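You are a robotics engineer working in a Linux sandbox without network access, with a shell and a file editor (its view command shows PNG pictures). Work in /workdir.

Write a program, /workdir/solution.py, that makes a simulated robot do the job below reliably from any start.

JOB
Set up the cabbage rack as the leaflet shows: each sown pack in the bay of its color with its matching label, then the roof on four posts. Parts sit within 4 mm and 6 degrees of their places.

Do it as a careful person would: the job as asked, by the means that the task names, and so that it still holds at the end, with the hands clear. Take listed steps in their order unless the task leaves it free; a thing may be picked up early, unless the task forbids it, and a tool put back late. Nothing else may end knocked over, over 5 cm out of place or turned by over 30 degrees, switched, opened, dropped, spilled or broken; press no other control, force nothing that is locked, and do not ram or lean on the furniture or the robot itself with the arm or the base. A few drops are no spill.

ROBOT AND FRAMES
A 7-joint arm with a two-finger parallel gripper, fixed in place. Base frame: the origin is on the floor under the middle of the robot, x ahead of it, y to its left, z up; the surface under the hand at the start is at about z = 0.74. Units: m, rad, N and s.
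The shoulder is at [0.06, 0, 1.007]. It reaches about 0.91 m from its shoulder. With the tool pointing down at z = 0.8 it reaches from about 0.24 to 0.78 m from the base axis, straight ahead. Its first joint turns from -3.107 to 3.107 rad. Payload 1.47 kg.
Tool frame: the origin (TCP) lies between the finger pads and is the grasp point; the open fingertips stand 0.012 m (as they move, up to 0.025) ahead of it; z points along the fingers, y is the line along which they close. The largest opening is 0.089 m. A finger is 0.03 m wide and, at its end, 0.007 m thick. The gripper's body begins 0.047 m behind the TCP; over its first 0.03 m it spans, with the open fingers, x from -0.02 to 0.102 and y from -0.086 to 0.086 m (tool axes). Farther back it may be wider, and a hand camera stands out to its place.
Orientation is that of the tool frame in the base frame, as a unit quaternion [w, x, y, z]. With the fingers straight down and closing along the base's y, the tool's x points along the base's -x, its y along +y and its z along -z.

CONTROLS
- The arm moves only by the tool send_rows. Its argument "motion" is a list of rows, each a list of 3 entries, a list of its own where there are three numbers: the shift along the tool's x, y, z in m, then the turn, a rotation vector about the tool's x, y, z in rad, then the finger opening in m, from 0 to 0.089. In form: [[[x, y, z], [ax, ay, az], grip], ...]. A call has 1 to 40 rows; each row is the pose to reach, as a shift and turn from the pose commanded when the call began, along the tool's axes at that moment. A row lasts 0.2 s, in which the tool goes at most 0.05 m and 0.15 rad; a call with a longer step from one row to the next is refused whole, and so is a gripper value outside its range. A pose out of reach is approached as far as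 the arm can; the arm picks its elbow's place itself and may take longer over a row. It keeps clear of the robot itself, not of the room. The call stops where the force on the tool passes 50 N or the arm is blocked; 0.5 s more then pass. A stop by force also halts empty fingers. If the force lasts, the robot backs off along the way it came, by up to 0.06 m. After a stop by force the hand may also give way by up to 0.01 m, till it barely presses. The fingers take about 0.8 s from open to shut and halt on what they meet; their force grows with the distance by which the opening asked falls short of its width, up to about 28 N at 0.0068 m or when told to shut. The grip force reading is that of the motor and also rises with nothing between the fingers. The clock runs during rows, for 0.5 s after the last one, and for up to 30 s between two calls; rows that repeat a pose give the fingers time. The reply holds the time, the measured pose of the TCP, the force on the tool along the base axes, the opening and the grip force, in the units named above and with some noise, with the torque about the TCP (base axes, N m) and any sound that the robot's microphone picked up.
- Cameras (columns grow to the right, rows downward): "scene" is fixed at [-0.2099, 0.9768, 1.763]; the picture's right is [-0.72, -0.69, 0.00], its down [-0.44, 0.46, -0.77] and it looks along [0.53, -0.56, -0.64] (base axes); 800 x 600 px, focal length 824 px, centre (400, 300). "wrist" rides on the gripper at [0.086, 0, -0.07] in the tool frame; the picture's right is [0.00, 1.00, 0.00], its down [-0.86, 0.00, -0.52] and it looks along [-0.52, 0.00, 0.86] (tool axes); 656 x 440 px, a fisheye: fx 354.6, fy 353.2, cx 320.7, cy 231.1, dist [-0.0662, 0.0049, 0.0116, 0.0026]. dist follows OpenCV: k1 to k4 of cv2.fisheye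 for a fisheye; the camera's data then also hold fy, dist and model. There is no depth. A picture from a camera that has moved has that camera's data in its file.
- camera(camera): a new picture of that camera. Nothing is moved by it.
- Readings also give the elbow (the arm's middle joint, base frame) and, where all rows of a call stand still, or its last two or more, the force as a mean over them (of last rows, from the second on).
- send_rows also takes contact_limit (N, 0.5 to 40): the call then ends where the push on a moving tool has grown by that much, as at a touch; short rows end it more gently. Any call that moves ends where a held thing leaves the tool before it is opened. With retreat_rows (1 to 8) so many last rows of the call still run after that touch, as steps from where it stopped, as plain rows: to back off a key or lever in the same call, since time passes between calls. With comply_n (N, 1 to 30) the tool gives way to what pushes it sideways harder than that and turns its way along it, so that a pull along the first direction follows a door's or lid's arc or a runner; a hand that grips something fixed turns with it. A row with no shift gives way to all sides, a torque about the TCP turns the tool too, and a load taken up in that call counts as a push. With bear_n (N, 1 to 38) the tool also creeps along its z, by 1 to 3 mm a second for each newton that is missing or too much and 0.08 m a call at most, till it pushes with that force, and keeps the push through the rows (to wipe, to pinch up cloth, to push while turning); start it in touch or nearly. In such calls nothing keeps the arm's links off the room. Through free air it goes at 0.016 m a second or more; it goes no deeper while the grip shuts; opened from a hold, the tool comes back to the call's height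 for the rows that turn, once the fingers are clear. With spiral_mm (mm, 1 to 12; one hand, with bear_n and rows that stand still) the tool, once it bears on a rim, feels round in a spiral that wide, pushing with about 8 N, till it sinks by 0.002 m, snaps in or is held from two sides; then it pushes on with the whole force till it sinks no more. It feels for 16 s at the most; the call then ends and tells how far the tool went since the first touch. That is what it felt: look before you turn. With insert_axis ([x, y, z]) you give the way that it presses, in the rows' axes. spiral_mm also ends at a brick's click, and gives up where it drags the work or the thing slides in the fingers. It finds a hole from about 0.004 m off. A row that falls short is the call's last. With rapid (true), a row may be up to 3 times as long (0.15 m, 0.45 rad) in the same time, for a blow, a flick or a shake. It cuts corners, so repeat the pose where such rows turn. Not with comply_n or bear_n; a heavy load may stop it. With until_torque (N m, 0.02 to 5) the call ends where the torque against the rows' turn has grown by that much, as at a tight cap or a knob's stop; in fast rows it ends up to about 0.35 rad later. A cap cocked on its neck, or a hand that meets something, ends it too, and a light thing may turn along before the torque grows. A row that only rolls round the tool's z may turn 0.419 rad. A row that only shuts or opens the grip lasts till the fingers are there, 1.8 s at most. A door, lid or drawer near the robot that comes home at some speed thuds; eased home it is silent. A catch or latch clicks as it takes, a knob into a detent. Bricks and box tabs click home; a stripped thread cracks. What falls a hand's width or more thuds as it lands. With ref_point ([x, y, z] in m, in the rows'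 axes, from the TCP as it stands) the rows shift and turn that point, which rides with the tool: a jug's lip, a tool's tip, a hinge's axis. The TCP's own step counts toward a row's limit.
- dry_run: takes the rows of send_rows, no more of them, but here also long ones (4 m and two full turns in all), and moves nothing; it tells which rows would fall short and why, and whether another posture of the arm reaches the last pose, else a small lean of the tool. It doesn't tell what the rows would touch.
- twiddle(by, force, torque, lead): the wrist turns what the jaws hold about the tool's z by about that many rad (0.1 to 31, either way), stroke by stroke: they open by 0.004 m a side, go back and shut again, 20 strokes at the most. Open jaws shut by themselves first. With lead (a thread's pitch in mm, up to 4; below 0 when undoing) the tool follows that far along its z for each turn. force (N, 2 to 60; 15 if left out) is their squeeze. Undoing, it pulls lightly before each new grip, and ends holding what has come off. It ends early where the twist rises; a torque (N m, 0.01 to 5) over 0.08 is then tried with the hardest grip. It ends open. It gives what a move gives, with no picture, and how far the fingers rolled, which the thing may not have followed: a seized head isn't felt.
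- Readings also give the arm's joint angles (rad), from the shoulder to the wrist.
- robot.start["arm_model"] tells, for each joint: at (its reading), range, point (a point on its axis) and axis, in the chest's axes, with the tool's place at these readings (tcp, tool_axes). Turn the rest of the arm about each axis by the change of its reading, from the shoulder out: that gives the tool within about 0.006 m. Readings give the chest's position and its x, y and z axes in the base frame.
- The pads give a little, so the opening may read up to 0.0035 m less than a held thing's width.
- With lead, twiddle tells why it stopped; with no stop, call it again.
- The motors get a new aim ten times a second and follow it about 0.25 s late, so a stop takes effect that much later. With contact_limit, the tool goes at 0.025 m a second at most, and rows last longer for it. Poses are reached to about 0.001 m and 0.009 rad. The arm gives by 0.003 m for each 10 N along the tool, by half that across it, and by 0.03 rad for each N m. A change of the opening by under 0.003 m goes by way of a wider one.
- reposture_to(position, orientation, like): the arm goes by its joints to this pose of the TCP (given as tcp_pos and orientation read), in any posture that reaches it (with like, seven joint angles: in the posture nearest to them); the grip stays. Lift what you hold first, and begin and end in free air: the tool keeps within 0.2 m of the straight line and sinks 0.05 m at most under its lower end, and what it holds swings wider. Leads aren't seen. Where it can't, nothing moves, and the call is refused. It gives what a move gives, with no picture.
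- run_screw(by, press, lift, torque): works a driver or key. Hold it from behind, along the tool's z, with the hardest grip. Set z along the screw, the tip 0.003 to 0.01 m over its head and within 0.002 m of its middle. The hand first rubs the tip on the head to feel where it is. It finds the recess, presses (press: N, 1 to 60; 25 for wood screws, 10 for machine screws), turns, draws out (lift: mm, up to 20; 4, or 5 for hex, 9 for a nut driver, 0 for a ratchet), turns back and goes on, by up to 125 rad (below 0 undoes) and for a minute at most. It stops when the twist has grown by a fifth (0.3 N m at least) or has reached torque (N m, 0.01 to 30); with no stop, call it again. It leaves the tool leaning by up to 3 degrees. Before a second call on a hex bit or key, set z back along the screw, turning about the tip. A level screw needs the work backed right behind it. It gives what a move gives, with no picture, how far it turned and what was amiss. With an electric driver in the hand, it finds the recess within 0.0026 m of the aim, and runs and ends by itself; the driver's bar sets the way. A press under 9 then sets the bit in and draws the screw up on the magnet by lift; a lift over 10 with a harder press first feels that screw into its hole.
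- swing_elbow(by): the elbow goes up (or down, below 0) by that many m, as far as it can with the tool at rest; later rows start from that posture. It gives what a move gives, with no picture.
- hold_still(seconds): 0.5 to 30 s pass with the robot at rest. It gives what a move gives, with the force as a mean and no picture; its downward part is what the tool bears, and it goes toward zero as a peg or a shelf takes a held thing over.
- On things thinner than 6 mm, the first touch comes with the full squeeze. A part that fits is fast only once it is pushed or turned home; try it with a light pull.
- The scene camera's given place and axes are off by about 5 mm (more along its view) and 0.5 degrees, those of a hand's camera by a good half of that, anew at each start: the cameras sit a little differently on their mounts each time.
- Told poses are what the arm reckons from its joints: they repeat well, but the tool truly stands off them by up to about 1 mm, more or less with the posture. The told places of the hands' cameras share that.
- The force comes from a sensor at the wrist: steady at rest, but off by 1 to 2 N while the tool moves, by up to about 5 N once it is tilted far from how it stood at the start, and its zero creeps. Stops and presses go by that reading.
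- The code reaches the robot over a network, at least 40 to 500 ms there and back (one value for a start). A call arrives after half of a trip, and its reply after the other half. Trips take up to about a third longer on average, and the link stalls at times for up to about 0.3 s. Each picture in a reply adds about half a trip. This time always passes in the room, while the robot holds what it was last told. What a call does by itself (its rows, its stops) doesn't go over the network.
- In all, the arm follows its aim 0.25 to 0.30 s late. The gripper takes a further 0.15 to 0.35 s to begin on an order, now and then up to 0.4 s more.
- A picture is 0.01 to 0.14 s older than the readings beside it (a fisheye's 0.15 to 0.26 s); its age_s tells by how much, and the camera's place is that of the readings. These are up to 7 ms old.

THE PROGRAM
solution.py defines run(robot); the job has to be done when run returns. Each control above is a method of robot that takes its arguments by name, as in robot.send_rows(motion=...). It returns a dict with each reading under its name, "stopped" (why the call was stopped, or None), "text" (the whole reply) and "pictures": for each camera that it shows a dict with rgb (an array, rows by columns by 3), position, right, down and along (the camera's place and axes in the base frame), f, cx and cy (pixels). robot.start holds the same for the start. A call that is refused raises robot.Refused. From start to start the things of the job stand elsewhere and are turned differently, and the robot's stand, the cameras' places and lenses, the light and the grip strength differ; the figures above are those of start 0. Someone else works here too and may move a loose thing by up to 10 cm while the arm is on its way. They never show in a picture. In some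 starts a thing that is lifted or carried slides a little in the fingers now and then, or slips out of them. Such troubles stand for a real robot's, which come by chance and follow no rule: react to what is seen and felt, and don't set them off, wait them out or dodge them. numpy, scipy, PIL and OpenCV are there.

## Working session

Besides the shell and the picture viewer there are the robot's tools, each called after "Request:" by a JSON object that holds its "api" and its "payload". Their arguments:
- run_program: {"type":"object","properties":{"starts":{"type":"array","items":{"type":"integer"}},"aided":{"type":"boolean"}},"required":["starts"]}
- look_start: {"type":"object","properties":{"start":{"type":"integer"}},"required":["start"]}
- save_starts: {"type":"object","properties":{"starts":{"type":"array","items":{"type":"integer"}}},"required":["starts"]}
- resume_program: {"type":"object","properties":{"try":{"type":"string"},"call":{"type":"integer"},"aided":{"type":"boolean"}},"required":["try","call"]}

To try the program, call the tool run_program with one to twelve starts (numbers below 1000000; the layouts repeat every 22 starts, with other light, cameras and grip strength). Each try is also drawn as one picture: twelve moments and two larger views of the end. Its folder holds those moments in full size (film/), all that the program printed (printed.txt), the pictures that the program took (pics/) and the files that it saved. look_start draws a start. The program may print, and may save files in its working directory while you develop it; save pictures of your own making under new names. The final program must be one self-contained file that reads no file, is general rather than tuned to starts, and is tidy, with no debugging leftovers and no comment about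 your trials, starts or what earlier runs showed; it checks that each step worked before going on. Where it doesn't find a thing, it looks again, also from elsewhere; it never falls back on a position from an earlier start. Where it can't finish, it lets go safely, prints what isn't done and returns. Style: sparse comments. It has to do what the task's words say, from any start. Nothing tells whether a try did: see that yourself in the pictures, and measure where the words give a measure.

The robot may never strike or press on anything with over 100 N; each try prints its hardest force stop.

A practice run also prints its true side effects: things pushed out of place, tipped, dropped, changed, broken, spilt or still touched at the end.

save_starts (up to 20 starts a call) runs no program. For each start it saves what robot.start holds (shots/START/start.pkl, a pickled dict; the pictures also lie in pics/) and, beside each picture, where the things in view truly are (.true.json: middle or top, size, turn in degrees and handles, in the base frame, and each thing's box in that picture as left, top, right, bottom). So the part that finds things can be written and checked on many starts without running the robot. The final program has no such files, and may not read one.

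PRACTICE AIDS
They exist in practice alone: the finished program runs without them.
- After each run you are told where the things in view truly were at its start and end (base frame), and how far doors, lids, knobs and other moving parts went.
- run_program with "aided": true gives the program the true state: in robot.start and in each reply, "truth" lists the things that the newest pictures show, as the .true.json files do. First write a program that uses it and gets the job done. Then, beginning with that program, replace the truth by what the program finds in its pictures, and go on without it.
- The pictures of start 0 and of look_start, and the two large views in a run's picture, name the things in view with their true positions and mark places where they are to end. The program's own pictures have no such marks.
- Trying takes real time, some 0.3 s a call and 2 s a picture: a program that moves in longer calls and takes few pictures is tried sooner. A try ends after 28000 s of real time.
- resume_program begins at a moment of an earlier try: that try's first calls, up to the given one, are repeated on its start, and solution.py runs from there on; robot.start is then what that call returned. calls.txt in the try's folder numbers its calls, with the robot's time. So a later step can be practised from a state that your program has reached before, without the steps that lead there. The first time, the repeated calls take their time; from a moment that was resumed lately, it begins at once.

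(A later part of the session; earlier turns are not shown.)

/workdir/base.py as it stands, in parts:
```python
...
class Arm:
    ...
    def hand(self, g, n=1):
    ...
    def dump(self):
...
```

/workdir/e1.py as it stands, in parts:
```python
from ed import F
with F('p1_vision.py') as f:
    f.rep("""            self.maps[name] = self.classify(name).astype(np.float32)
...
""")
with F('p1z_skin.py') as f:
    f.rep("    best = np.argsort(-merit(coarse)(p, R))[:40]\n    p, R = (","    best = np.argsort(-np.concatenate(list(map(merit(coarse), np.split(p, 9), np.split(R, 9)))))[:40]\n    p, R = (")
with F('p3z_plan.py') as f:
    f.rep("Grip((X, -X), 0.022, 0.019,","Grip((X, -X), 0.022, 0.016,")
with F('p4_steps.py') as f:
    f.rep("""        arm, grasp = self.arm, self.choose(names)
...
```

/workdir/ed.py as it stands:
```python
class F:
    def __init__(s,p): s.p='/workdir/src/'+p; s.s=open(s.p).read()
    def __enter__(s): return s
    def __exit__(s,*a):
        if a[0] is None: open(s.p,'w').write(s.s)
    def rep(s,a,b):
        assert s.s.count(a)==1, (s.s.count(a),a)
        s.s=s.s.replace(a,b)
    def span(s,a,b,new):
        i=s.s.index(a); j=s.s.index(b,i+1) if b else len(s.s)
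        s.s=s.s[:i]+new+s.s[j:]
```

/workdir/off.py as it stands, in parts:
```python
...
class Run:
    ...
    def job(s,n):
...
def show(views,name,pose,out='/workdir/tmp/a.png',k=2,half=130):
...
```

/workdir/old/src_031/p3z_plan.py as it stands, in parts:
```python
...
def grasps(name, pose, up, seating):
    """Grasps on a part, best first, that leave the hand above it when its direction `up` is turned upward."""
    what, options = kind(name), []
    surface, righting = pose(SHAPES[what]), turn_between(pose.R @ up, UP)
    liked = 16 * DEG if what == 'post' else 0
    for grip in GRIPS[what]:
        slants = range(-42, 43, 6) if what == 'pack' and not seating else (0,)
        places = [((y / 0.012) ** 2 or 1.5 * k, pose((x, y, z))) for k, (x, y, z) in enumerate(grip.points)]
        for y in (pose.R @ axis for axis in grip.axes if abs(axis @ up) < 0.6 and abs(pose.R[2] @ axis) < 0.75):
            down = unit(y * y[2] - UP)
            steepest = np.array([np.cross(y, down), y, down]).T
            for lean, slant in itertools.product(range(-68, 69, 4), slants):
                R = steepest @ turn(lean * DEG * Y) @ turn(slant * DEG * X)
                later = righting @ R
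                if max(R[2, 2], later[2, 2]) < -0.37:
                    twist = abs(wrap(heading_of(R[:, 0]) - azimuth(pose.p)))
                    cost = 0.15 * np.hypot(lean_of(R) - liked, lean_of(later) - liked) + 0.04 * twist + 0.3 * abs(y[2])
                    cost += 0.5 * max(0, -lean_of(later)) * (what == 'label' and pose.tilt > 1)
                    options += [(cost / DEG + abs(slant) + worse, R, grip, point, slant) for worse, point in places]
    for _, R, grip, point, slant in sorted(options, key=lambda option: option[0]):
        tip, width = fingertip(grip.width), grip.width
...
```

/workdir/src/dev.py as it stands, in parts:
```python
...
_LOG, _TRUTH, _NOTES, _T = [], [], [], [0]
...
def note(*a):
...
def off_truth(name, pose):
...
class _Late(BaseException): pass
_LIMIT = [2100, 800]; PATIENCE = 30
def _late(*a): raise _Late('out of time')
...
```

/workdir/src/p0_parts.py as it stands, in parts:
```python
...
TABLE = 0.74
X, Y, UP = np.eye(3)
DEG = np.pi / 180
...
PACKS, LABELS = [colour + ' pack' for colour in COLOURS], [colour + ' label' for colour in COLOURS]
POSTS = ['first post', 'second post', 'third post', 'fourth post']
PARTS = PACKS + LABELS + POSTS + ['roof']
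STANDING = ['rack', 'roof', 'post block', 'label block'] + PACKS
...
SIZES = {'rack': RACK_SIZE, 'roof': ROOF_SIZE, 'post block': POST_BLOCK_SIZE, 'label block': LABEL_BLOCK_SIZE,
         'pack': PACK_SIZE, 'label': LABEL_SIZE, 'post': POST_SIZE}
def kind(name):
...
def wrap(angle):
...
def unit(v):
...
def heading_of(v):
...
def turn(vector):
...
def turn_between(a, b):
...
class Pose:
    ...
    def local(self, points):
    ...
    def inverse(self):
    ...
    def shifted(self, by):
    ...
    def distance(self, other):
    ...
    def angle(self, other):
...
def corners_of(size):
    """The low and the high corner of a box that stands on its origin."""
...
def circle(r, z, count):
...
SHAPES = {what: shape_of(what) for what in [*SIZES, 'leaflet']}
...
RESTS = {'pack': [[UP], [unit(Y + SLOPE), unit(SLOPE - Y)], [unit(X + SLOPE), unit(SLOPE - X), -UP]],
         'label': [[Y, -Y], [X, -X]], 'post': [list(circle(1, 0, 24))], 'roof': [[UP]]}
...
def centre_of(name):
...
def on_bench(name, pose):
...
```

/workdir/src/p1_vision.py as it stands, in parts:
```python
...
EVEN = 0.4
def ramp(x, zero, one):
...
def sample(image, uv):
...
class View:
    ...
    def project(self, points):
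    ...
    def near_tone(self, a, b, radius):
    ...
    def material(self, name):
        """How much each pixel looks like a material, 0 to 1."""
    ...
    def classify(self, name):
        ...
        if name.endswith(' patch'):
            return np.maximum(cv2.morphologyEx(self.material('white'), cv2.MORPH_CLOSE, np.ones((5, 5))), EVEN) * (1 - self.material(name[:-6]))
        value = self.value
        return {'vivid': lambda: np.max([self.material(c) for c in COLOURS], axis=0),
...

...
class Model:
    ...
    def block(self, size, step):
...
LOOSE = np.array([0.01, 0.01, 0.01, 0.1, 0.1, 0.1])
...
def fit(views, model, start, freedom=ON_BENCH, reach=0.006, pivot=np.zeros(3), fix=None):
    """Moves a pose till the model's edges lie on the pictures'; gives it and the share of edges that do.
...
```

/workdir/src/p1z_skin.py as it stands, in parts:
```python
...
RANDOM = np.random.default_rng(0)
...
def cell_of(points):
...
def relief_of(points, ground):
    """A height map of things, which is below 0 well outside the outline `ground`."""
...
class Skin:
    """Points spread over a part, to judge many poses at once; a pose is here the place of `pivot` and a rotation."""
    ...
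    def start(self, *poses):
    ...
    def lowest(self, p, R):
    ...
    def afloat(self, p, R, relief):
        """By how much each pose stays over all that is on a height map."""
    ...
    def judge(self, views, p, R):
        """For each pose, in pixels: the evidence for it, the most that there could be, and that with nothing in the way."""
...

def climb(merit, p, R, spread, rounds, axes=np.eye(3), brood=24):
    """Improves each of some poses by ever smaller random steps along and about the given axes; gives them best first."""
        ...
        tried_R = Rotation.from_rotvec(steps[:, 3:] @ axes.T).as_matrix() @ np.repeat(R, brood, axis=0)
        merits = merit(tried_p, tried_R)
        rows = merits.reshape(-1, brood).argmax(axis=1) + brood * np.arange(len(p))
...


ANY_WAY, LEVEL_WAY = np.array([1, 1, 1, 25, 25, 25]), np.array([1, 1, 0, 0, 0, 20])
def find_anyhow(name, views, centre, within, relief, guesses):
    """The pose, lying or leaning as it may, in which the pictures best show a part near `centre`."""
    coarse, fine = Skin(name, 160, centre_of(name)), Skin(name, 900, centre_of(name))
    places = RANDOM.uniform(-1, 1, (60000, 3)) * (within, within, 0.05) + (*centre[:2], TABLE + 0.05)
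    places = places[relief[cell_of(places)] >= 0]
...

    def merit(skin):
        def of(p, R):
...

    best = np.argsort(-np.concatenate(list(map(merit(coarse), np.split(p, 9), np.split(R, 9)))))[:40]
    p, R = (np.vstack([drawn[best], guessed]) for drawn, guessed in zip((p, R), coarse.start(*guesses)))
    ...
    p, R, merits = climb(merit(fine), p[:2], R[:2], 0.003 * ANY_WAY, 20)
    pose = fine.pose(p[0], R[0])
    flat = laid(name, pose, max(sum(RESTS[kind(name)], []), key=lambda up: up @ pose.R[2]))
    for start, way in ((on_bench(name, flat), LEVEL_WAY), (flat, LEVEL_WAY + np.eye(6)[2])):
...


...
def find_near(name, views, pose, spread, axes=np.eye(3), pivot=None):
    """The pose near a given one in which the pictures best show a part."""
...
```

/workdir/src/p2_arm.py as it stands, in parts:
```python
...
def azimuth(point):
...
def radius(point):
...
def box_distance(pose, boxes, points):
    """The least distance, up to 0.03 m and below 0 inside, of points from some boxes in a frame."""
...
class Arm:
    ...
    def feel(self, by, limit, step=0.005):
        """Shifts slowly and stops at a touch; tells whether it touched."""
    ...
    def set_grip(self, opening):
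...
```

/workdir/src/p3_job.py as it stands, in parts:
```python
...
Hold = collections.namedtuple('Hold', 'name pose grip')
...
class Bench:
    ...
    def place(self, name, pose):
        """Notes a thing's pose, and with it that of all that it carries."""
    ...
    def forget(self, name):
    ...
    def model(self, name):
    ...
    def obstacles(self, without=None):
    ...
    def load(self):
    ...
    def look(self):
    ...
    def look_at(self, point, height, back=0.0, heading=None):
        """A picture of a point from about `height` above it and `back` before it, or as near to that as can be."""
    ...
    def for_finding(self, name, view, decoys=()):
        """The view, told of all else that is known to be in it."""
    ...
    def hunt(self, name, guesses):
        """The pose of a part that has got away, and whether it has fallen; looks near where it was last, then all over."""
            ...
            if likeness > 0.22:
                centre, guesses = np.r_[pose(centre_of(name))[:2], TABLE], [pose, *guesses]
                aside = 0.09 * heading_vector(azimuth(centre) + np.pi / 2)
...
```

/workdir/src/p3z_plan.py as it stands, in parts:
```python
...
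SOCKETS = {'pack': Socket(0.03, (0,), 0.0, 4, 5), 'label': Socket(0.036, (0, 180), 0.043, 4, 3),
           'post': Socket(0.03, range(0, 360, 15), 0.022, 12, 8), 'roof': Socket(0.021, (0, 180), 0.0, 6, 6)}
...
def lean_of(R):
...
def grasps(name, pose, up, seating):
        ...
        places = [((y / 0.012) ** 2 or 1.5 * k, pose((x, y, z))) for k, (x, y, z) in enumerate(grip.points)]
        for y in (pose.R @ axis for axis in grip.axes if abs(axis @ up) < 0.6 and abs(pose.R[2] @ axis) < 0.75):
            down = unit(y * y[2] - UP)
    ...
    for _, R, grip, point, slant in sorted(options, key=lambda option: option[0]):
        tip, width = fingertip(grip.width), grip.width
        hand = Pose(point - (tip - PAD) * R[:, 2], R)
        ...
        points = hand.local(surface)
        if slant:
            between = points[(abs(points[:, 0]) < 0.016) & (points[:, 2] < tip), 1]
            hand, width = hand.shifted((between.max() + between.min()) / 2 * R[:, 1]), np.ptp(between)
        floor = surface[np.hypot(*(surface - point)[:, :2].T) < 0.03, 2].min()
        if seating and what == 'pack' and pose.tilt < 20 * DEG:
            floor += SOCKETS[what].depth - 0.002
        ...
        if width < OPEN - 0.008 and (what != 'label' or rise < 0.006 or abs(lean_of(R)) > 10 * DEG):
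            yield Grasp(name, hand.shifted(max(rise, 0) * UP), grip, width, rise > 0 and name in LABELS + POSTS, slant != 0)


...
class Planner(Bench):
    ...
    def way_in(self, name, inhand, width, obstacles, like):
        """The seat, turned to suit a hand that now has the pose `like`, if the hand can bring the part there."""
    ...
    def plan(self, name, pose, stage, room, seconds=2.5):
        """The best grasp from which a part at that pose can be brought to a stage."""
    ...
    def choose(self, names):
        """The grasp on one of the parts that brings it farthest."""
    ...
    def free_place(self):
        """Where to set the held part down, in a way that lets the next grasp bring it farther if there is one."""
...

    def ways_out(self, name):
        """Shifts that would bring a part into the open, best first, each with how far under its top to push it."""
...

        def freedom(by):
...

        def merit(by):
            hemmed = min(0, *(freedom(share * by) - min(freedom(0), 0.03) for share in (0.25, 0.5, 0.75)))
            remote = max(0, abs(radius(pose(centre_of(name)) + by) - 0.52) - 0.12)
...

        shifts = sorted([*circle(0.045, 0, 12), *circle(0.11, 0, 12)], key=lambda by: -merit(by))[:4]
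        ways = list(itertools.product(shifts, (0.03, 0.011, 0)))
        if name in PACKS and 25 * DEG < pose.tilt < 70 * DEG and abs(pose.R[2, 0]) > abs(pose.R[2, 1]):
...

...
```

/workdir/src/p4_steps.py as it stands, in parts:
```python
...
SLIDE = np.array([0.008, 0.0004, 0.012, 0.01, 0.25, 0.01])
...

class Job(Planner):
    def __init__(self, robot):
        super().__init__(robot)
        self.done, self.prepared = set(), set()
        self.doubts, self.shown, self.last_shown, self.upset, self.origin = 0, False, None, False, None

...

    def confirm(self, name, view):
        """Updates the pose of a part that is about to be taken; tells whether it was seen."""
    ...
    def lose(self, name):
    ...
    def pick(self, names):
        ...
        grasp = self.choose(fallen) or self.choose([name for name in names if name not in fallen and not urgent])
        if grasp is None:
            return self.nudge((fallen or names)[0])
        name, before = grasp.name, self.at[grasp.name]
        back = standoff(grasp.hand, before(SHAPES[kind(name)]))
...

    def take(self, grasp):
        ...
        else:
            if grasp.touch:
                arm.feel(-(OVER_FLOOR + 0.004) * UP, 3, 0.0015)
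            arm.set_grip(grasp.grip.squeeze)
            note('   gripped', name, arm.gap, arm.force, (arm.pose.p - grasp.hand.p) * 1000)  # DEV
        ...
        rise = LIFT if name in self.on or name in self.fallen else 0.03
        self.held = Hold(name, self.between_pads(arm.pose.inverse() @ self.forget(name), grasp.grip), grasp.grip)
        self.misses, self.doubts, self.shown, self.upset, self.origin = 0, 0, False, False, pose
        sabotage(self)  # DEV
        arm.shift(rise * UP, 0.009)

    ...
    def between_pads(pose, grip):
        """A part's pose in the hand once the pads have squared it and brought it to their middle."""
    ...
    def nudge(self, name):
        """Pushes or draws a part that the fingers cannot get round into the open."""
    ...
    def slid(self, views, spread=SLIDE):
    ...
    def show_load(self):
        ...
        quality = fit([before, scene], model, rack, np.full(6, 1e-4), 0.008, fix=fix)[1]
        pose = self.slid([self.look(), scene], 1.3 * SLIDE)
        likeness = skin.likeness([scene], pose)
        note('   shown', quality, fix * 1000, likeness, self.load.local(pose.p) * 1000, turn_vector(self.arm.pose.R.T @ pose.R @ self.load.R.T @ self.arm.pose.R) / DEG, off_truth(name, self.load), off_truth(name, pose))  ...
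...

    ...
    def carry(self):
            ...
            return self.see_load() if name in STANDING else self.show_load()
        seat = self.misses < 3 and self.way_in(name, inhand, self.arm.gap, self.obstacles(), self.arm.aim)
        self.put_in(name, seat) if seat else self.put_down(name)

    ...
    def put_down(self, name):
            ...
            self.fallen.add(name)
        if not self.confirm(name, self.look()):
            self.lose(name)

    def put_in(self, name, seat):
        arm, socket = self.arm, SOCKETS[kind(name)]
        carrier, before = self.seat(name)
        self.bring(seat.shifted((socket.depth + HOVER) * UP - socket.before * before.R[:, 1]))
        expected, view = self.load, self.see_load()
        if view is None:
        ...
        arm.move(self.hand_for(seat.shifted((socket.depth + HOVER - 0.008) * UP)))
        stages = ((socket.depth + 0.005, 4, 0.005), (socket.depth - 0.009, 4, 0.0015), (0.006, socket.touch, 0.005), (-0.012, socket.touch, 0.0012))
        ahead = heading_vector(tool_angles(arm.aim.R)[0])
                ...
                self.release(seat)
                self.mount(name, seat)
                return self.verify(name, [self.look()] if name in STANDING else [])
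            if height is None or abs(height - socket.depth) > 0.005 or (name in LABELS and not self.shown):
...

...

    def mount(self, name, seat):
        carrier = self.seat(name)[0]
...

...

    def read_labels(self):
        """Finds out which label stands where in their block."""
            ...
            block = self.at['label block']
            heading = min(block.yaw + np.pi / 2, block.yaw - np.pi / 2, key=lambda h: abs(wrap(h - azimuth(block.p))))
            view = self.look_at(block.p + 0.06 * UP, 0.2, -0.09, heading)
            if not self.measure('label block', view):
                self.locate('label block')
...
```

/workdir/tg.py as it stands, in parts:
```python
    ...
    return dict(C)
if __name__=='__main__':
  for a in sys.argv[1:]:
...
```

```bash
cd /workdir && python3 - <<'E'
from ed import F
with F('p3z_plan.py') as f:
    f.span("        for y in (pose.R @ axis for axis in grip.axes","        tip, width = fingertip",'''        slants = range(-42, 43, 6) if what == 'pack' and not seating else (0,)
        for axis in (pose.R @ axis for axis in grip.axes if abs(axis @ up) < 0.6 and abs(pose.R[2] @ axis) < 0.75):
            level = [unit(axis * (1, 1, 0))] if what == 'label' and not seating and abs(axis[2]) > 0.1 else []
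            for y, lean, slant in itertools.product([axis] + level, range(-68, 69, 4), slants):
                down = unit(y * y[2] - UP)
                R = np.array([np.cross(y, down), y, down]).T @ turn(lean * DEG * Y) @ turn(slant * DEG * X)
                later, askew = righting @ R, round(np.arccos(min(1, R[:, 1] @ axis)) / DEG)
                if max(R[2, 2], later[2, 2]) < -0.37:
                    twist = abs(wrap(heading_of(R[:, 0]) - azimuth(pose.p)))
                    cost = 0.15 * np.hypot(lean_of(R) - liked, lean_of(later) - liked) + 0.04 * twist + 0.3 * abs(y[2])
                    cost += 0.5 * max(0, -lean_of(later)) * (what == 'label' and pose.tilt > 1)
                    options += [(cost / DEG + askew + worse, R, grip, point, askew) for worse, point in places]
    for _, R, grip, point, askew in sorted(options, key=lambda option: option[0]):
''')
    f.rep("""        if slant:
""","""        if askew:
""")
    f.rep("""            hand, width = hand.shifted((between.max() + between.min()) / 2 * R[:, 1]), np.ptp(between)
""","""            hand, width = hand.shifted((between.max() + between.min()) / 2 * R[:, 1]), np.ptp(between)
            grip = grip._replace(squeeze=grip.squeeze * width / grip.width)
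""")
    f.rep("slant != 0)","askew > 0)")
    f.span("        def merit(by):\n            hemmed","        ways = list(",'''        def depth(by):
            return min(box_distance(self.at[other], corners_of(SIZES[kind(other)])[None], surface + by) for other in STANDING if other != name)

        def merit(by):
            hemmed = min(0, *(freedom(share * by) - min(freedom(0), 0.03) for share in (0.25, 0.5, 0.75)))
            jammed = min(0, *(depth(share * by) - min(depth(0), 0) + 0.003 for share in (0.25, 0.5, 1)))
            remote = max(0, abs(radius(pose(centre_of(name)) + by) - 0.52) - 0.12)
            return freedom(by) + 5 * hemmed + 20 * jammed - 0.3 * remote - 0.08 * np.linalg.norm(by)

        far = self.apart(name, 'roof') > 0.01
        shifts = sorted([*circle(0.045, 0, 12), *circle(0.11, 0, 12 * far)], key=lambda by: -merit(by))[:4]
''')
    f.rep("for other in STANDING if other != name)","for other in STANDING\n                       if other != name and other in self.at)")
    f.rep("""    def ways_out(self, name):""","""    def apart(self, name, other):
        return box_distance(self.at[other], corners_of(SIZES[kind(other)])[None], self.at[name](SHAPES[kind(name)]))

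    def ways_out(self, name):""")
with F('p4_steps.py') as f:
    f.rep("""        if grasp is None:
            return self.nudge((fallen or names)[0])
""","""        name = (fallen or names)[0]
        if grasp is None and name != 'roof' and self.apart(name, 'roof') < 0.02 and self.roof_moves < 3:
            grasp = self.plan('roof', self.at['roof'], 1, 0.002)
        if grasp is None:
            return self.nudge(name)
""")
    f.rep("self.done, self.prepared = set(), set()","self.done, self.prepared, self.roof_moves = set(), set(), 0")
    f.rep("""            if grasp.touch:
                arm.feel(""","""            if grasp.touch:
                arm.set_grip(min(opening, grasp.width + 0.012))
                arm.feel(""")
    f.rep("""        self.held = Hold(name, self.between_pads(arm.pose.inverse() @ self.forget(name), grasp.grip), grasp.grip)
        self.misses, self.doubts, self.shown, self.upset, self.origin = 0, 0, False, False, pose
""","""        self.origin = self.on.get(name, (None,))[0], pose
        self.held = Hold(name, self.between_pads(arm.pose.inverse() @ self.forget(name), grasp.grip), grasp.grip)
        self.misses, self.doubts, self.shown, self.upset = 0, 0, False, False
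        self.aside = (grasp.askew and name in LABELS) or (name == 'roof' and len(self.done) < len(PARTS) - 1)
""")
    f.rep("self.doubts, self.shown, self.last_shown, self.upset, self.origin = 0, False, None, False, None","self.doubts, self.shown, self.last_shown, self.upset, self.aside = 0, False, None, False, False\n        self.origin = None, None")
    f.rep("seat = self.misses < 3 and self.way_in(","seat = self.misses < 3 and not self.aside and self.way_in(")
    f.rep("""        pose = self.slid([self.look(), scene], 1.3 * SLIDE)
""","""        pose = self.slid([scene] if name in POSTS else [self.look(), scene], 1.3 * SLIDE)
""")
    f.rep("""        if not self.confirm(name, self.look()):
            self.lose(name)

    def put_in""","""        if not self.confirm(name, self.look()):
            self.lose(name)
        if name == 'roof':
            self.roof_moves += 1
            for other in self.fallen - {name}:
                self.lose(other)

    def put_in""")
    f.rep("(socket.depth - 0.009, 4, 0.0015)","(socket.depth - 0.009, socket.rim, 0.0015)")
    f.span("    def mount(self, name, seat):","    def read_labels",'''    def mount(self, name, carrier, pose):
        self.on[name] = carrier, self.at[carrier].inverse() @ pose
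        self.place(name, pose)
        self.fallen.discard(name)
        if carrier == self.seat(name)[0]:
            self.done.add(name)

    def check_seated(self, name, view):
        """The pose of a part if a picture shows it in its seat, or in its block."""
        seat = self.seat(name)[1] if name in self.done else self.at[name]
        if name in POSTS:
            pose, quality = find_near(name, [self.for_finding(name, view)], self.at[name], np.array([0.0015] * 3 + [0.03] * 3))
        else:
            pose, quality = fit([view], self.model(name), self.at[name], LOOSE / 3, 0.005, (1 + (name in STANDING)) * centre_of(name))
        note('   seated', name, quality, seat.local(pose(centre_of(name)) - centre_of(name)) * 1000, pose.tilt / DEG, sits_in(name, pose, seat), off_truth(name, pose))  # DEV
        return pose if quality > (0.3 if name in POSTS else 0.5) and sits_in(name, pose, seat) else None

    def facing_side(self, name):
        pose = self.at[name]
        return min(pose.yaw + np.pi / 2, pose.yaw - np.pi / 2, key=lambda heading: abs(wrap(heading - azimuth(pose.p))))

    def verify(self, name, views):
        """Makes sure that a part is where it is thought to sit, by the given pictures or by new ones from two sides."""
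        base = 'rack' if name in self.done else self.on[name][0]
        point, height, backs = self.at[name](1.4 * centre_of(name)), 0.19, (-0.11, 0.11)
        if name not in PACKS + LABELS:
            point, height, backs = self.at[base].p + 0.1 * UP, 0.28, (0.0, 0.14)
        closer = (self.look_at(point, height, back, self.facing_side(base)) for back in backs)
        if not any(self.check_seated(name, view) for view in itertools.chain(views, closer)):
            self.lose(name)

    def find_again(self, name):
        """A part that was lost over its seat or its block may have dropped in; else it is hunted for."""
        last, sockets = self.lost[name], [self.seat(name)]
        if self.origin[0] == kind(name) + ' block':
            sockets.append(self.origin)
        for carrier, seat in sockets:
            if last.distance(seat) > 0.001 and np.hypot(*(last.p - seat.p)[:2]) < 0.025:
                del self.lost[name]
                self.mount(name, carrier, seat)
                return self.verify(name, [])
        self.at[name], fallen = self.hunt(name, [sockets[0][1], self.origin[1] or last])
        del self.lost[name]
        if sits_in(name, self.at[name], sockets[0][1]):
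            self.mount(name, *sockets[0])
        elif fallen:
            self.fallen.add(name)

''')
    f.rep("""            heading = min(block.yaw + np.pi / 2, block.yaw - np.pi / 2, key=lambda h: abs(wrap(h - azimuth(block.p))))
            view = self.look_at(block.p + 0.06 * UP, 0.2, -0.09, heading)
""","""            view = self.look_at(block.p + 0.06 * UP, 0.2, -0.09, self.facing_side('label block'))
""")
    f.rep("self.mount(name, seat)\n                return self.verify(name, [self.look()]","self.mount(name, carrier, seat)\n                return self.verify(name, [self.look()]")
    f.rep("""class Job(Planner):""",'''def sits_in(name, pose, seat):
    centre = centre_of(name)
    turned = min(pose.angle(Pose(seat.p, seat.R @ turn(angle * DEG * UP))) for angle in SOCKETS[kind(name)].turns)
    off, tilt = {'label': (0.007, 14 * DEG), 'post': (0.005, 9 * DEG)}.get(kind(name), (0.005, 5 * DEG))
    return np.linalg.norm(pose(centre) - seat(centre)) < off and turned < tilt


class Job(Planner):''')
E
cat > tg2.py <<'E'
from off import *
import off
def fresh(j):
    for k,v in dict(roof_moves=0,aside=False,origin=(None,None)).items(): j.__dict__.setdefault(k,v)
    return j
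if __name__=='__main__':
  for a in sys.argv[1:]:
    r,n,name=a.split(','); j=fresh(Run(r).job(int(n))); name=name.replace('_',' '); t0=time.process_time()
    g=j.choose([name]); print(a,off._NOTES[-1] if g else None,g and g.askew,'%.1fs'%(time.process_time()-t0),'roof %.3f'%j.apart(name,'roof'))
    if g:
        j.held=Hold(name,j.between_pads(g.hand.inverse()@j.forget(name),g.grip),g.grip); j.arm.pose=j.arm.aim=g.hand.shifted(.04*UP); j.arm.gap=g.width
        t0=time.process_time()
        try: j.free_place(); print('   ',off._NOTES[-1],'%.1fs'%(time.process_time()-t0))
        except Setback as e: print(e)
E
python3 tg2.py 031_start0,167,blue_label 031_start0,184,blue_label 031_start9,135,red_label 031_start16,196,blue_label 031_start15,196,blue_label 031_start9,152,red_label
```

```text
031_start0,167,blue_label 0 0s    plan blue label 1 0.004 [-1.95 22 57.4] [35.1 15.8 -11.9] 0.022 True False 0.2s roof 0.000
    0 0s    free place 1 0.03 True -15 [0.315 0.324 0.741] 0.1s
031_start0,184,blue_label 0 0s    plan blue label 1 0.004 [2.33 25.1 12.6] [37.3 35.7 8.6] 0.022 True False 0.3s roof 0.001
    0 0s    free place 1 0.03 True -15 [0.315 0.324 0.741] 0.1s
031_start9,135,red_label None None 0.8s roof -0.000
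031_start16,196,blue_label 0 0s    plan blue label 1 0.004 [0.138 17.5 48.9] [2.11 -4 1.41] 0.022 True False 0.1s roof 0.030
    0 0s    free place 1 0.03 True -60 [0.433 -0.0552 0.741] 0.8s
031_start15,196,blue_label 0 0s    plan blue label 1 0.004 [0.177 15.6 30.5] [40.8 40 2.54] 0.022 True False 0.8s roof 0.000
    0 0s    free place 1 0.03 True 0 [0.182 0.454 0.741] 0.1s
031_start9,152,red_label None None 1.0s roof 0.007
```

```bash
cd /workdir && cat > tr.py <<'E'
from tg2 import *
import glob
seen=set()
for f in sorted(glob.glob('runs/0[123]*_start*/notes.txt'))[::-1]:
    run=f.split('/')[1]; lay=int(run.split('start')[1])%22
    if run[:3]<'019' or lay in seen: continue
    ns=[int(l.split()[0]) for l in open(f) if "STEP pick ['" in l and 'label' in l]
    if not ns: continue
    seen.add(lay); j=fresh(Run(run).job(ns[0])); rack=j.at['rack']
    j.forget('red label'); j.at['red label']=on_bench('red label',rack@Pose([.1,-.09,0],turn(np.pi/2*X)@turn(np.pi/2*Y))); j.fallen.add('red label')
    t0=time.process_time(); g=j.plan('roof',j.at['roof'],1,.002); was=j.at['roof']
    if not g: print(run,'no grasp'); continue
    j.held=Hold('roof',j.between_pads(g.hand.inverse()@j.forget('roof'),g.grip),g.grip); j.arm.pose=j.arm.aim=g.hand.shifted(.04*UP); j.arm.gap=g.width
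    try: p=j.free_place(); print(run,off._NOTES[-1][8:],'moved %.3f turned %d'%(p.distance(was),wrap(p.yaw-was.yaw)/DEG),'%.1fs'%(time.process_time()-t0))
    except Setback as e: print(run,e,'%.1fs'%(time.process_time()-t0))
E
python3 tr.py
```

```text
031_start9 free place 1 0.03 True -60 [0.394 0.398 0.74] moved 0.233 turned -13 0.2s
031_start7 free place 1 0.012 True -45 [0.385 0.325 0.74] moved 0.117 turned 2 0.8s
031_start3 free place 1 0.03 True -75 [0.47 0.41 0.74] moved 0.246 turned -26 0.4s
031_start2 free place 1 0.03 True -30 [0.422 0.169 0.74] moved 0.025 turned -6 0.0s
031_start18 free place 1 0.03 True -90 [0.471 0.49 0.74] moved 0.321 turned -41 0.5s
031_start17 free place 1 0.03 True -30 [0.458 0.23 0.74] moved 0.066 turned 1 0.1s
031_start16 free place 1 0.03 True -75 [0.393 0.475 0.74] moved 0.272 turned -25 0.4s
031_start15 free place 1 0.03 True -75 [0.15 0.512 0.74] moved 0.287 turned -34 0.4s
031_start12 free place 1 0.03 True -45 [0.366 0.257 0.74] moved 0.198 turned -4 0.1s
031_start1 free place 1 0.03 True -75 [0.471 0.49 0.74] moved 0.318 turned -21 0.5s
031_start0 free place 1 0.03 True -45 [0.366 0.257 0.74] moved 0.155 turned -5 0.1s
022_start14 free place 1 0.03 True -45 [0.437 0.264 0.74] moved 0.113 turned -7 0.1s
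022_start11 free place 1 0.03 True -45 [0.412 0.296 0.74] moved 0.251 turned -3 0.2s
019_start19 free place 1 0.03 True 120 [0.47 0.41 0.74] moved 0.325 turned 169 0.6s
```

```bash
cd /workdir && grep -E "hunt " runs/031_start1/notes.txt | head -4 | cut -c1-140; cat > th5.py <<'E'
from off import *
import off
R=Run('031_start1'); name='red label'
for calls in ([188],[190,192,194]):
    while 'wrist' not in R.L[calls[0]-1][2]['pictures']: calls[0]-=1
    j=R.job(calls[-1]); j.held=None; j.at.pop(name,None)
    vs=[j.for_finding(name,R.view(n)) for n in calls]
    t=[t for t in off._TRUTH if t['name']=='red stake label'][0]; c=np.array(t['centre'])
    sk=Skin(name,900,centre_of(name))
    Rs=Rotation.random(4000,random_state=1).as_matrix(); Rs=Rs[abs(np.arccos(Rs[:,2,2])/DEG-t['tilt'])<10]
    m=lambda p,R: sk.judge(vs,p,R)[0]
    k=np.argsort(-m(np.tile(c,(len(Rs),1)),Rs))[:4]; p,Rr,b=climb(m,np.tile(c,(4,1)),Rs[k],.002*ANY_WAY,12)
    true=sk.pose(p[0],Rr[0]); print(calls,'true',sk.judge(vs,p[:1],Rr[:1]).ravel().round(),off_truth(name,true),'afloat',sk.afloat(p[:1],Rr[:1],relief_of(j.obstacles(),j.ground)),'low',sk.lowest(p[:1],Rr[:1]))
    for _ in range(3):
        pose,l=find_anyhow(name,vs,c,.12 if len(calls)>1 else .25,relief_of(j.obstacles(),j.ground),[j.seat(name)[1]])
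        print('  found',sk.judge(vs,*sk.start(pose)).ravel().round(),'%.2f'%l,off_truth(name,pose))
show(vs,name,true,k=2,half=90)
E
python3 th5.py
```

```text
165 312s    hunt green pack 0.598 [0.608 0.292 0.772] [-0.076 0.0673 0.995] T[5.2 -0.6 -6.6 y1.5 t0]!tilt6
188 356s    hunt red label 0.53 [0.563 0.175 0.785] [0.533 -0.267 -0.803] T[-16.3 13.3 -39.1 y-11.6 t30]!tilt143
196 368s    hunt red label 0.587 [0.58 0.142 0.79] [0.104 0.254 -0.962] T[0.7 -19.5 -33.9 y-1.1 t30]!tilt164
204 381s    hunt red label 0.434 [0.623 0.142 0.792] [0.216 0.539 -0.814] T[43.8 -20.1 -31.6 y6.9 t30]!tilt144
[188] true [ 77. 429. 909.] T[2.0 0.3 -0.7 y15.7 t30] afloat [-0.0296619] low [0.77833968]
  found [  74.  111. 1063.] 0.20 T[5.2 -15.9 -51.5 y-1.8 t30]!tilt51
  found [ 72.  86. 315.] 0.66 T[-9.6 14.4 -35.5 y-2.8 t30]!tilt157
  found [ 77.  91. 361.] 0.61 T[-13.1 14.2 -37.3 y-9.1 t30]!tilt150
[190, 192, 194] true [ 628. 1662. 5287.] T[1.8 -0.9 0.6 y0.0 t30] afloat [-0.02732968] low [0.7806719]
  found [ 268.  589. 3074.] 0.25 T[21.2 -23.1 -42.1 y18.7 t30]!tilt137
  found [ 234.  517. 4114.] 0.16 T[14.0 -35.8 -47.0 y20.5 t30]!tilt134
  found [ 218.  657. 3059.] 0.20 T[14.7 -23.0 -40.7 y24.1 t30]!tilt144
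```

```bash
cd /workdir && nproc && cat > mkhunts.py <<'E'
from off import *
import off,glob,pickle
out=[]
for f in sorted(glob.glob('runs/0[23]*_start*/notes.txt')):
    run=f.split('/')[1]
    if run[:3]<'022': continue
    rows=[l.split() for l in open(f) if '   hunt' in l]; R=None; last={}
    for k,r in enumerate(rows):
        if r[2]!='hunted' or 'pack' in r[4] or r[3]=='roof': continue
        R=R or Run(run); n=int(r[0]); name=r[3]+' '+r[4]
        pics=[m for m in range(n,R.n0,-1) if 'wrist' in R.L[m-1-R.n0][2]['pictures'] and R.L[m-1-R.n0][0]=='camera'][:4][::-1]
        R.job(n); full='roof post' if 'post' in name else r[3]+' stake label'
        j=R.job(n); known=[j.at[p](centre_of(p)) for p in POSTS if p in j.at and p!=name]
        T=[t for t in off._TRUTH if t['name']==full and t['centre'][2]>.7 and all(np.linalg.norm(k-t['centre'])>.015 for k in known)]
        if not T: continue
        c=np.array(T[0]['centre'])
        if name in last and np.linalg.norm(last[name]-c)<.01: continue
        last[name]=c; out.append((run,name,pics,c.tolist(),T[0]['tilt'],r[5]))
pickle.dump(out,open('tmp/hunts.pkl','wb')); print(len(out))
E
python3 mkhunts.py; cat > thr.py <<'E'
from off import *
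import off,pickle,multiprocessing as mp
cv2.setNumThreads(1)
def one(a):
    run,name,pics,c,tilt,was=a; R=Run(run); j=R.job(pics[-1]); j.held=None; j.at.pop(name,None); c=np.array(c); res=[]
    t0=time.process_time()
    for calls,within in ((pics[:1],.25),(pics[1:],.12)):
        vs=[j.for_finding(name,R.view(n)) for n in calls]
        for _ in range(2):
            pose,l=find_anyhow(name,vs,c+[.02,.02,0],within,relief_of(j.obstacles(),j.ground),[j.seat(name)[1]])
            e=np.linalg.norm(pose(centre_of(name))-c)*1000; res.append((e,l,abs(pose.tilt/DEG-tilt)))
    return run,name,tilt,res,time.process_time()-t0
H=pickle.load(open('tmp/hunts.pkl','rb'))
if len(sys.argv)>1: H=[H[int(k)] for k in sys.argv[1:]]
with mp.Pool(2) as P: O=P.map(one,H,1)
for k,(run,name,tilt,res,t) in enumerate(O):
    if len(sys.argv)>1 or max(r[0] for r in res[:2])>40 or min(r[1] for r in res[:2])<.25 or max(r[0]+r[2] for r in res[2:])>10 or min(r[1] for r in res[2:])<.4: print(k,run,name,'t%d'%tilt,*['%.0fmm/%.0fd/%.2f'%(e,d,l) for e,l,d in res])
print(len(O),'good',sum(r[0]+r[2]<10 and r[1]>.35 for o in O for r in o[3][2:])/2,'time',np.mean([o[4] for o in O]))
E
time OMP_NUM_THREADS=1 OPENBLAS_NUM_THREADS=1 python3 thr.py
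```

```text
2
34
0 022_start11 purple label t7 3mm/1d/0.25 51mm/145d/0.47 2mm/1d/0.16 1mm/0d/0.16
3 022_start14 second post t0 132mm/42d/0.65 141mm/43d/0.65 5mm/1d/0.75 4mm/1d/0.77
5 022_start7 blue label t2 10mm/1d/0.37 5mm/1d/0.36 1mm/0d/0.21 1mm/0d/0.21
8 031_start0 blue label t99 28mm/5d/0.63 28mm/2d/0.63 15mm/3d/0.64 15mm/3d/0.65
10 031_start1 red label t30 40mm/126d/0.65 42mm/119d/0.60 60mm/107d/0.18 53mm/107d/0.25
13 031_start15 blue label t39 4mm/1d/0.81 3mm/1d/0.79 34mm/51d/0.49 15mm/18d/0.54
14 031_start15 blue label t43 4mm/105d/0.79 6mm/107d/0.84 14mm/15d/0.59 16mm/18d/0.55
24 031_start18 yellow label t2 424mm/138d/0.07 59mm/88d/0.00 59mm/91d/0.03 54mm/83d/0.02
30 031_start7 second post t0 194mm/132d/0.57 188mm/37d/0.59 3mm/179d/0.82 2mm/178d/0.80
34 good 26.0 time 5.33088606385294
real	1m33.670s
user	3m2.326s
sys	0m1.293s
```

```bash
cd /workdir && cat > th6.py <<'E'
from off import *
import off,pickle
H=pickle.load(open('tmp/hunts.pkl','rb')); rows=[]
for k in map(int,sys.argv[1:]):
    run,name,pics,c,tilt,was=H[k]; R=Run(run); j=R.job(pics[-1]); j.held=None; j.at.pop(name,None); c=np.array(c)
    vs=[j.for_finding(name,R.view(n)) for n in pics[1:]]; sk=Skin(name,900,centre_of(name))
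    Rs=Rotation.random(6000,random_state=1).as_matrix(); Rs=Rs[abs(np.arccos(Rs[:,2,2])/DEG-tilt)<8]
    m=lambda p,R: sk.judge(vs,p,R)[0]
    q=np.argsort(-m(np.tile(c,(len(Rs),1)),Rs))[:4]; p,Rr,b=climb(m,np.tile(c,(4,1)),Rs[q],.002*ANY_WAY,12)
    true=sk.pose(p[0],Rr[0]); print(k,'true',sk.judge(vs,p[:1],Rr[:1]).ravel().round(),off_truth(name,true),'afloat',sk.afloat(p[:1],Rr[:1],relief_of(j.obstacles(),j.ground)).round(3),'low',sk.lowest(p[:1],Rr[:1]).round(3))
    pose,l=find_anyhow(name,vs,c,.12,relief_of(j.obstacles(),j.ground),[j.seat(name)[1]])
    print('  found',sk.judge(vs,*sk.start(pose)).ravel().round(),'%.2f'%l,off_truth(name,pose))
    rows.append(np.hstack([show(vs,name,true,None,1,100),show(vs,name,pose,None,1,100)]))
cv2.imwrite('tmp/a.png',np.vstack(rows))
E
python3 th6.py 8 10 13 14
```

```text
8 true [1572. 2984. 6076.] T[0.5 5.7 4.7 y-11.7 t99]!tilt111 afloat [-0.076] low [0.732]
  found [2084. 3215. 6843.] 0.65 T[1.6 8.3 12.6 y-2.0 t99]!tilt101
10 true [ 612. 1678. 5367.] T[2.1 -0.8 1.2 y-2.5 t30] afloat [-0.027] low [0.781]
  found [ 266.  586. 3060.] 0.25 T[21.6 -22.7 -42.1 y18.6 t30]!tilt137
13 true [1837. 2253. 5302.] T[2.5 0.9 0.8 y4.7 t39] afloat [-0.023] low [0.742]
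  found [1833. 2259. 5321.] 0.81 T[2.6 0.9 1.0 y4.9 t39]
14 true [1826. 2222. 4948.] T[3.3 0.8 0.9 y0.8 t43] afloat [-0.023] low [0.741]
  found [1158. 1769. 6030.] 0.55 T[10.4 4.3 -13.3 y-16.6 t43]!tilt63
```

View /workdir/tmp/a.png

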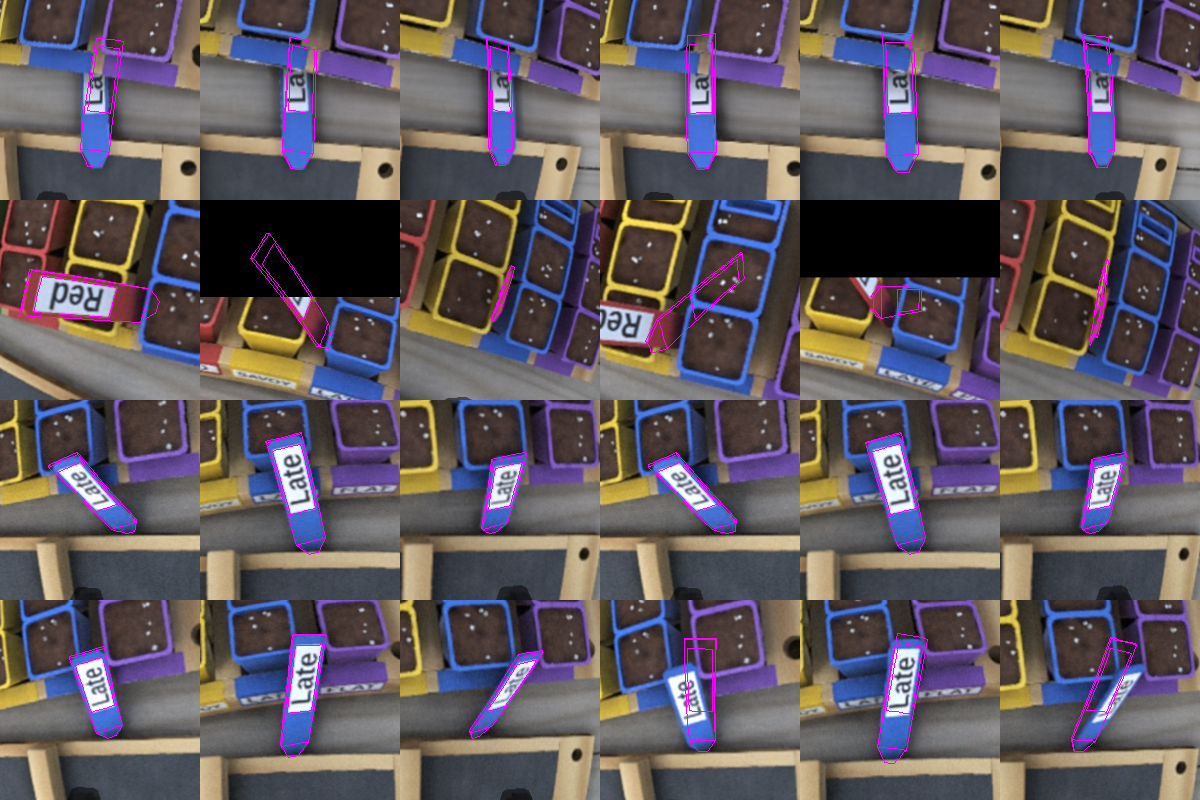

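```bash
cd /workdir && python3 - <<'E'
from ed import F
with F('p1z_skin.py') as f:
    f.span("def climb(","        merits = merit(tried_p",'''def climb(merit, p, R, spread, rounds, axes=np.eye(3), lever=np.zeros(3), brood=24):
    """Improves each of some poses by ever smaller random steps, which turn about points along `lever`; gives them best first."""
    best = merit(p, R)
    for k in range(rounds):
        size = (len(p) * brood, 6)
        steps = RANDOM.normal(size=size) * spread * (RANDOM.random(size) < 0.6) * 0.15 ** (k / rounds + 0.5 * RANDOM.random((size[0], 1)))
        old_p, old_R = np.repeat(p, brood, axis=0), np.repeat(R, brood, axis=0)
        tried_R = Rotation.from_rotvec(steps[:, 3:] @ axes.T).as_matrix() @ old_R
        tried_p = old_p + steps[:, :3] @ axes.T + (old_R - tried_R) @ lever * RANDOM.uniform(-1, 1, (size[0], 1))
''')
    f.span("    places = RANDOM.uniform(-1, 1, (60000","    def merit(skin):",'''    count, size = 9000 * min(len(views), 2), np.array(SIZES[kind(name)])
    places = RANDOM.uniform(-1, 1, (80000, 3)) * (within, within, 0.06) + (*centre[:2], TABLE + 0.06)
    places = places[relief[cell_of(places)] >= 0]
    marks = [sample(v.material(coarse.patches[0][0]) * v.clear * v.expected[..., 1], v.project(places)) for v in views]
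    places = places[RANDOM.choice(len(places), count, p=(weights := np.mean(marks, axis=0, dtype=float) ** 3 + 1e-9) / weights.sum())]
    rests = np.array([turn_between(up, UP) for group in RESTS[kind(name)] for up in group])
    R = Rotation.from_rotvec(np.outer(RANDOM.uniform(-np.pi, np.pi, count), UP)).as_matrix() @ RANDOM.choice(rests, count)
    R[6000:] = Rotation.from_quat(RANDOM.normal(size=(count - 6000, 4))).as_matrix()
    p = places - np.einsum('ncd,nd->nc', R, RANDOM.choice(coarse.patches[0][1], count))
    p[:, 2] += np.where(np.arange(count) < 3000, 1, coarse.lowest(p, R) < TABLE) * (TABLE - coarse.lowest(p, R))

''')
    f.span("    best = np.argsort(-np.concatenate(list(map(merit(coarse)","    pose = fine.pose(p[0], R[0])\n    flat",'''    best = np.argsort(-np.concatenate(list(map(merit(coarse), np.split(p, 18), np.split(R, 18)))))[:120]
    p, R = (np.vstack([drawn[best], guessed]) for drawn, guessed in zip((p, R), coarse.start(*guesses)))
    improve = functools.partial(climb, lever=0.5 * size * (size == size.max()))
    p, R, _ = improve(merit(coarse), p, R, 0.02 * ANY_WAY, 8, brood=8)
    p, R, _ = improve(merit(coarse), p[:30], R[:30], 0.015 * ANY_WAY, 12)
    flipped = [R[:2] @ turn(np.pi * axis) for axis in np.eye(3)]
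    p, R, merits = improve(merit(fine), np.vstack([p[:4]] + 3 * [p[:2]]), np.vstack([R[:4]] + flipped), 0.006 * ANY_WAY, 10)
    p, R, merits = improve(merit(fine), p[:2], R[:2], 0.003 * ANY_WAY, 20)
''')
with F('p3_job.py') as f:
    f.rep("centre, guesses = np.r_[pose(centre_of(name))[:2], TABLE], [pose, *guesses]","centre, guesses = np.r_[pose(centre_of(name))[:2], min(pose(centre_of(name))[2], TABLE + 0.05)], [pose, *guesses]")
E
time OMP_NUM_THREADS=1 OPENBLAS_NUM_THREADS=1 python3 thr.py
```

```text
0 022_start11 purple label t7 67mm/146d/0.49 46mm/146d/0.43 97mm/63d/0.00 1mm/1d/0.16
3 022_start14 second post t0 139mm/42d/0.63 141mm/46d/0.65 2mm/0d/0.78 5mm/0d/0.72
5 022_start7 blue label t2 49mm/153d/0.63 21mm/1d/0.39 1mm/0d/0.21 1mm/0d/0.21
8 031_start0 blue label t99 27mm/11d/0.63 28mm/4d/0.63 15mm/3d/0.65 15mm/1d/0.64
10 031_start1 red label t30 50mm/104d/0.34 43mm/115d/0.57 60mm/108d/0.19 56mm/113d/0.20
24 031_start18 yellow label t2 50mm/91d/0.21 49mm/90d/0.08 55mm/85d/0.03 55mm/85d/0.05
30 031_start7 second post t0 187mm/35d/0.60 198mm/129d/0.57 2mm/178d/0.79 4mm/178d/0.81
34 good 28.0 time 6.6058486012647055
real	1m55.026s
user	3m45.559s
sys	0m1.304s
```

```bash
cd /workdir && python3 - <<'E'
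from ed import F
with F('p1_vision.py') as f:
    f.rep("""            return np.maximum(cv2.morphologyEx(self.material('white'), cv2.MORPH_CLOSE, np.ones((5, 5))), EVEN) * (1 - self.material(name[:-6]))
""","""            frame = self.material(name[:-6])
            framed = cv2.morphologyEx(frame, cv2.MORPH_CLOSE, np.ones((29, 29))) * self.near_tone(0, 0, 0.13) * ramp(self.value, 0.55, 0.7)
            return np.maximum(cv2.morphologyEx(np.maximum(self.material('white'), framed), cv2.MORPH_CLOSE, np.ones((5, 5))), EVEN) * (1 - frame)
""")
E
time OMP_NUM_THREADS=1 OPENBLAS_NUM_THREADS=1 python3 thr.py
```

```text
0 022_start11 purple label t7 6mm/2d/0.48 3mm/0d/0.48 97mm/63d/0.00 1mm/1d/0.18
3 022_start14 second post t0 139mm/42d/0.63 141mm/46d/0.65 2mm/0d/0.78 5mm/0d/0.72
8 031_start0 blue label t99 29mm/2d/0.68 30mm/6d/0.67 15mm/3d/0.68 15mm/2d/0.68
10 031_start1 red label t30 43mm/116d/0.57 44mm/114d/0.54 60mm/108d/0.19 56mm/113d/0.20
24 031_start18 yellow label t2 56mm/86d/0.08 54mm/84d/0.08 64mm/86d/0.02 54mm/84d/0.02
30 031_start7 second post t0 196mm/131d/0.57 191mm/142d/0.56 2mm/1d/0.86 3mm/179d/0.82
34 good 29.5 time 6.5084673554411765
real	1m53.210s
user	3m42.213s
sys	0m1.267s
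```

```bash
cd /workdir && python3 - <<'E'
from off import *
R=Run('031_start1'); name='red label'; j=R.job(194); j.held=None
v=j.for_finding(name,R.view(190)); c=v.project(np.array([.579,.162,.824])).astype(int)
g3=lambda m: np.repeat((np.clip(m,0,1)*255).astype(np.uint8)[...,None],3,2)
cr=lambda im: cv2.resize(im[c[1]-50:c[1]+50,c[0]-80:c[0]+70],None,fx=2,fy=2,interpolation=cv2.INTER_NEAREST)
cv2.imwrite('tmp/a.png',np.hstack([cr(np.clip(v.image*150,0,255).astype(np.uint8)[...,::-1]),cr(g3(v.material('red'))),cr(g3(v.material('red patch'))),cr(g3(v.expected[...,1]))]))
print(v.a[c[1]-12,c[0]-30:c[0]:6].round(2),v.b[c[1]-12,c[0]-30:c[0]:6].round(2),v.value[c[1]-12,c[0]-30:c[0]:6].round(2))
E
python3 th6.py 10 >tmp/o.txt; cat tmp/o.txt; python3 - <<'E'
E
```

```text
[-0.08 -0.08 -0.05 -0.08 -0.1 ] [0.12 0.11 0.17 0.12 0.12] [1.38 1.56 0.67 1.45 1.31]
10 true [ 612. 1681. 5393.] T[2.0 -0.8 1.4 y-3.3 t30] afloat [-0.027] low [0.781]
  found [ 266.  560. 3591.] 0.21 T[17.3 -30.7 -44.7 y17.4 t30]!tilt136
```

```bash
cd /workdir && sed -i 's/np.ones((29, 29))) \* self.near_tone(0, 0, 0.13)/np.ones((29, 29))) * self.near_tone(-0.04, 0.06, 0.17)/' src/p1_vision.py && OMP_NUM_THREADS=1 OPENBLAS_NUM_THREADS=1 python3 thr.py 10 0 5 24 13 14
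```

```text
0 031_start1 red label t30 2mm/0d/0.68 4mm/1d/0.64 53mm/106d/0.24 57mm/109d/0.20
1 022_start11 purple label t7 5mm/1d/0.60 8mm/1d/0.59 1mm/0d/0.21 1mm/0d/0.21
2 022_start7 blue label t2 24mm/9d/0.79 4mm/1d/0.74 1mm/0d/0.62 1mm/0d/0.62
3 031_start18 yellow label t2 49mm/91d/0.07 55mm/85d/0.09 56mm/86d/0.06 57mm/91d/0.03
4 031_start15 blue label t39 9mm/1d/0.88 14mm/135d/0.82 3mm/1d/0.91 3mm/1d/0.90
5 031_start15 blue label t43 12mm/2d/0.88 5mm/106d/0.88 4mm/0d/0.85 4mm/0d/0.86
6 good 3.0 time 7.012710692833333
```

```bash
cd /workdir && sed -i "s/^_LIMIT = \[2100, 800\]/_LIMIT = [2300, 900]/" src/dev.py && SAB="{'label':(5,2),'post':(4,.7)},5,(5,22)" ./build.sh && python3 -m pyflakes solution.py 2>/dev/null | head
```

```text
2173 solution.py
```

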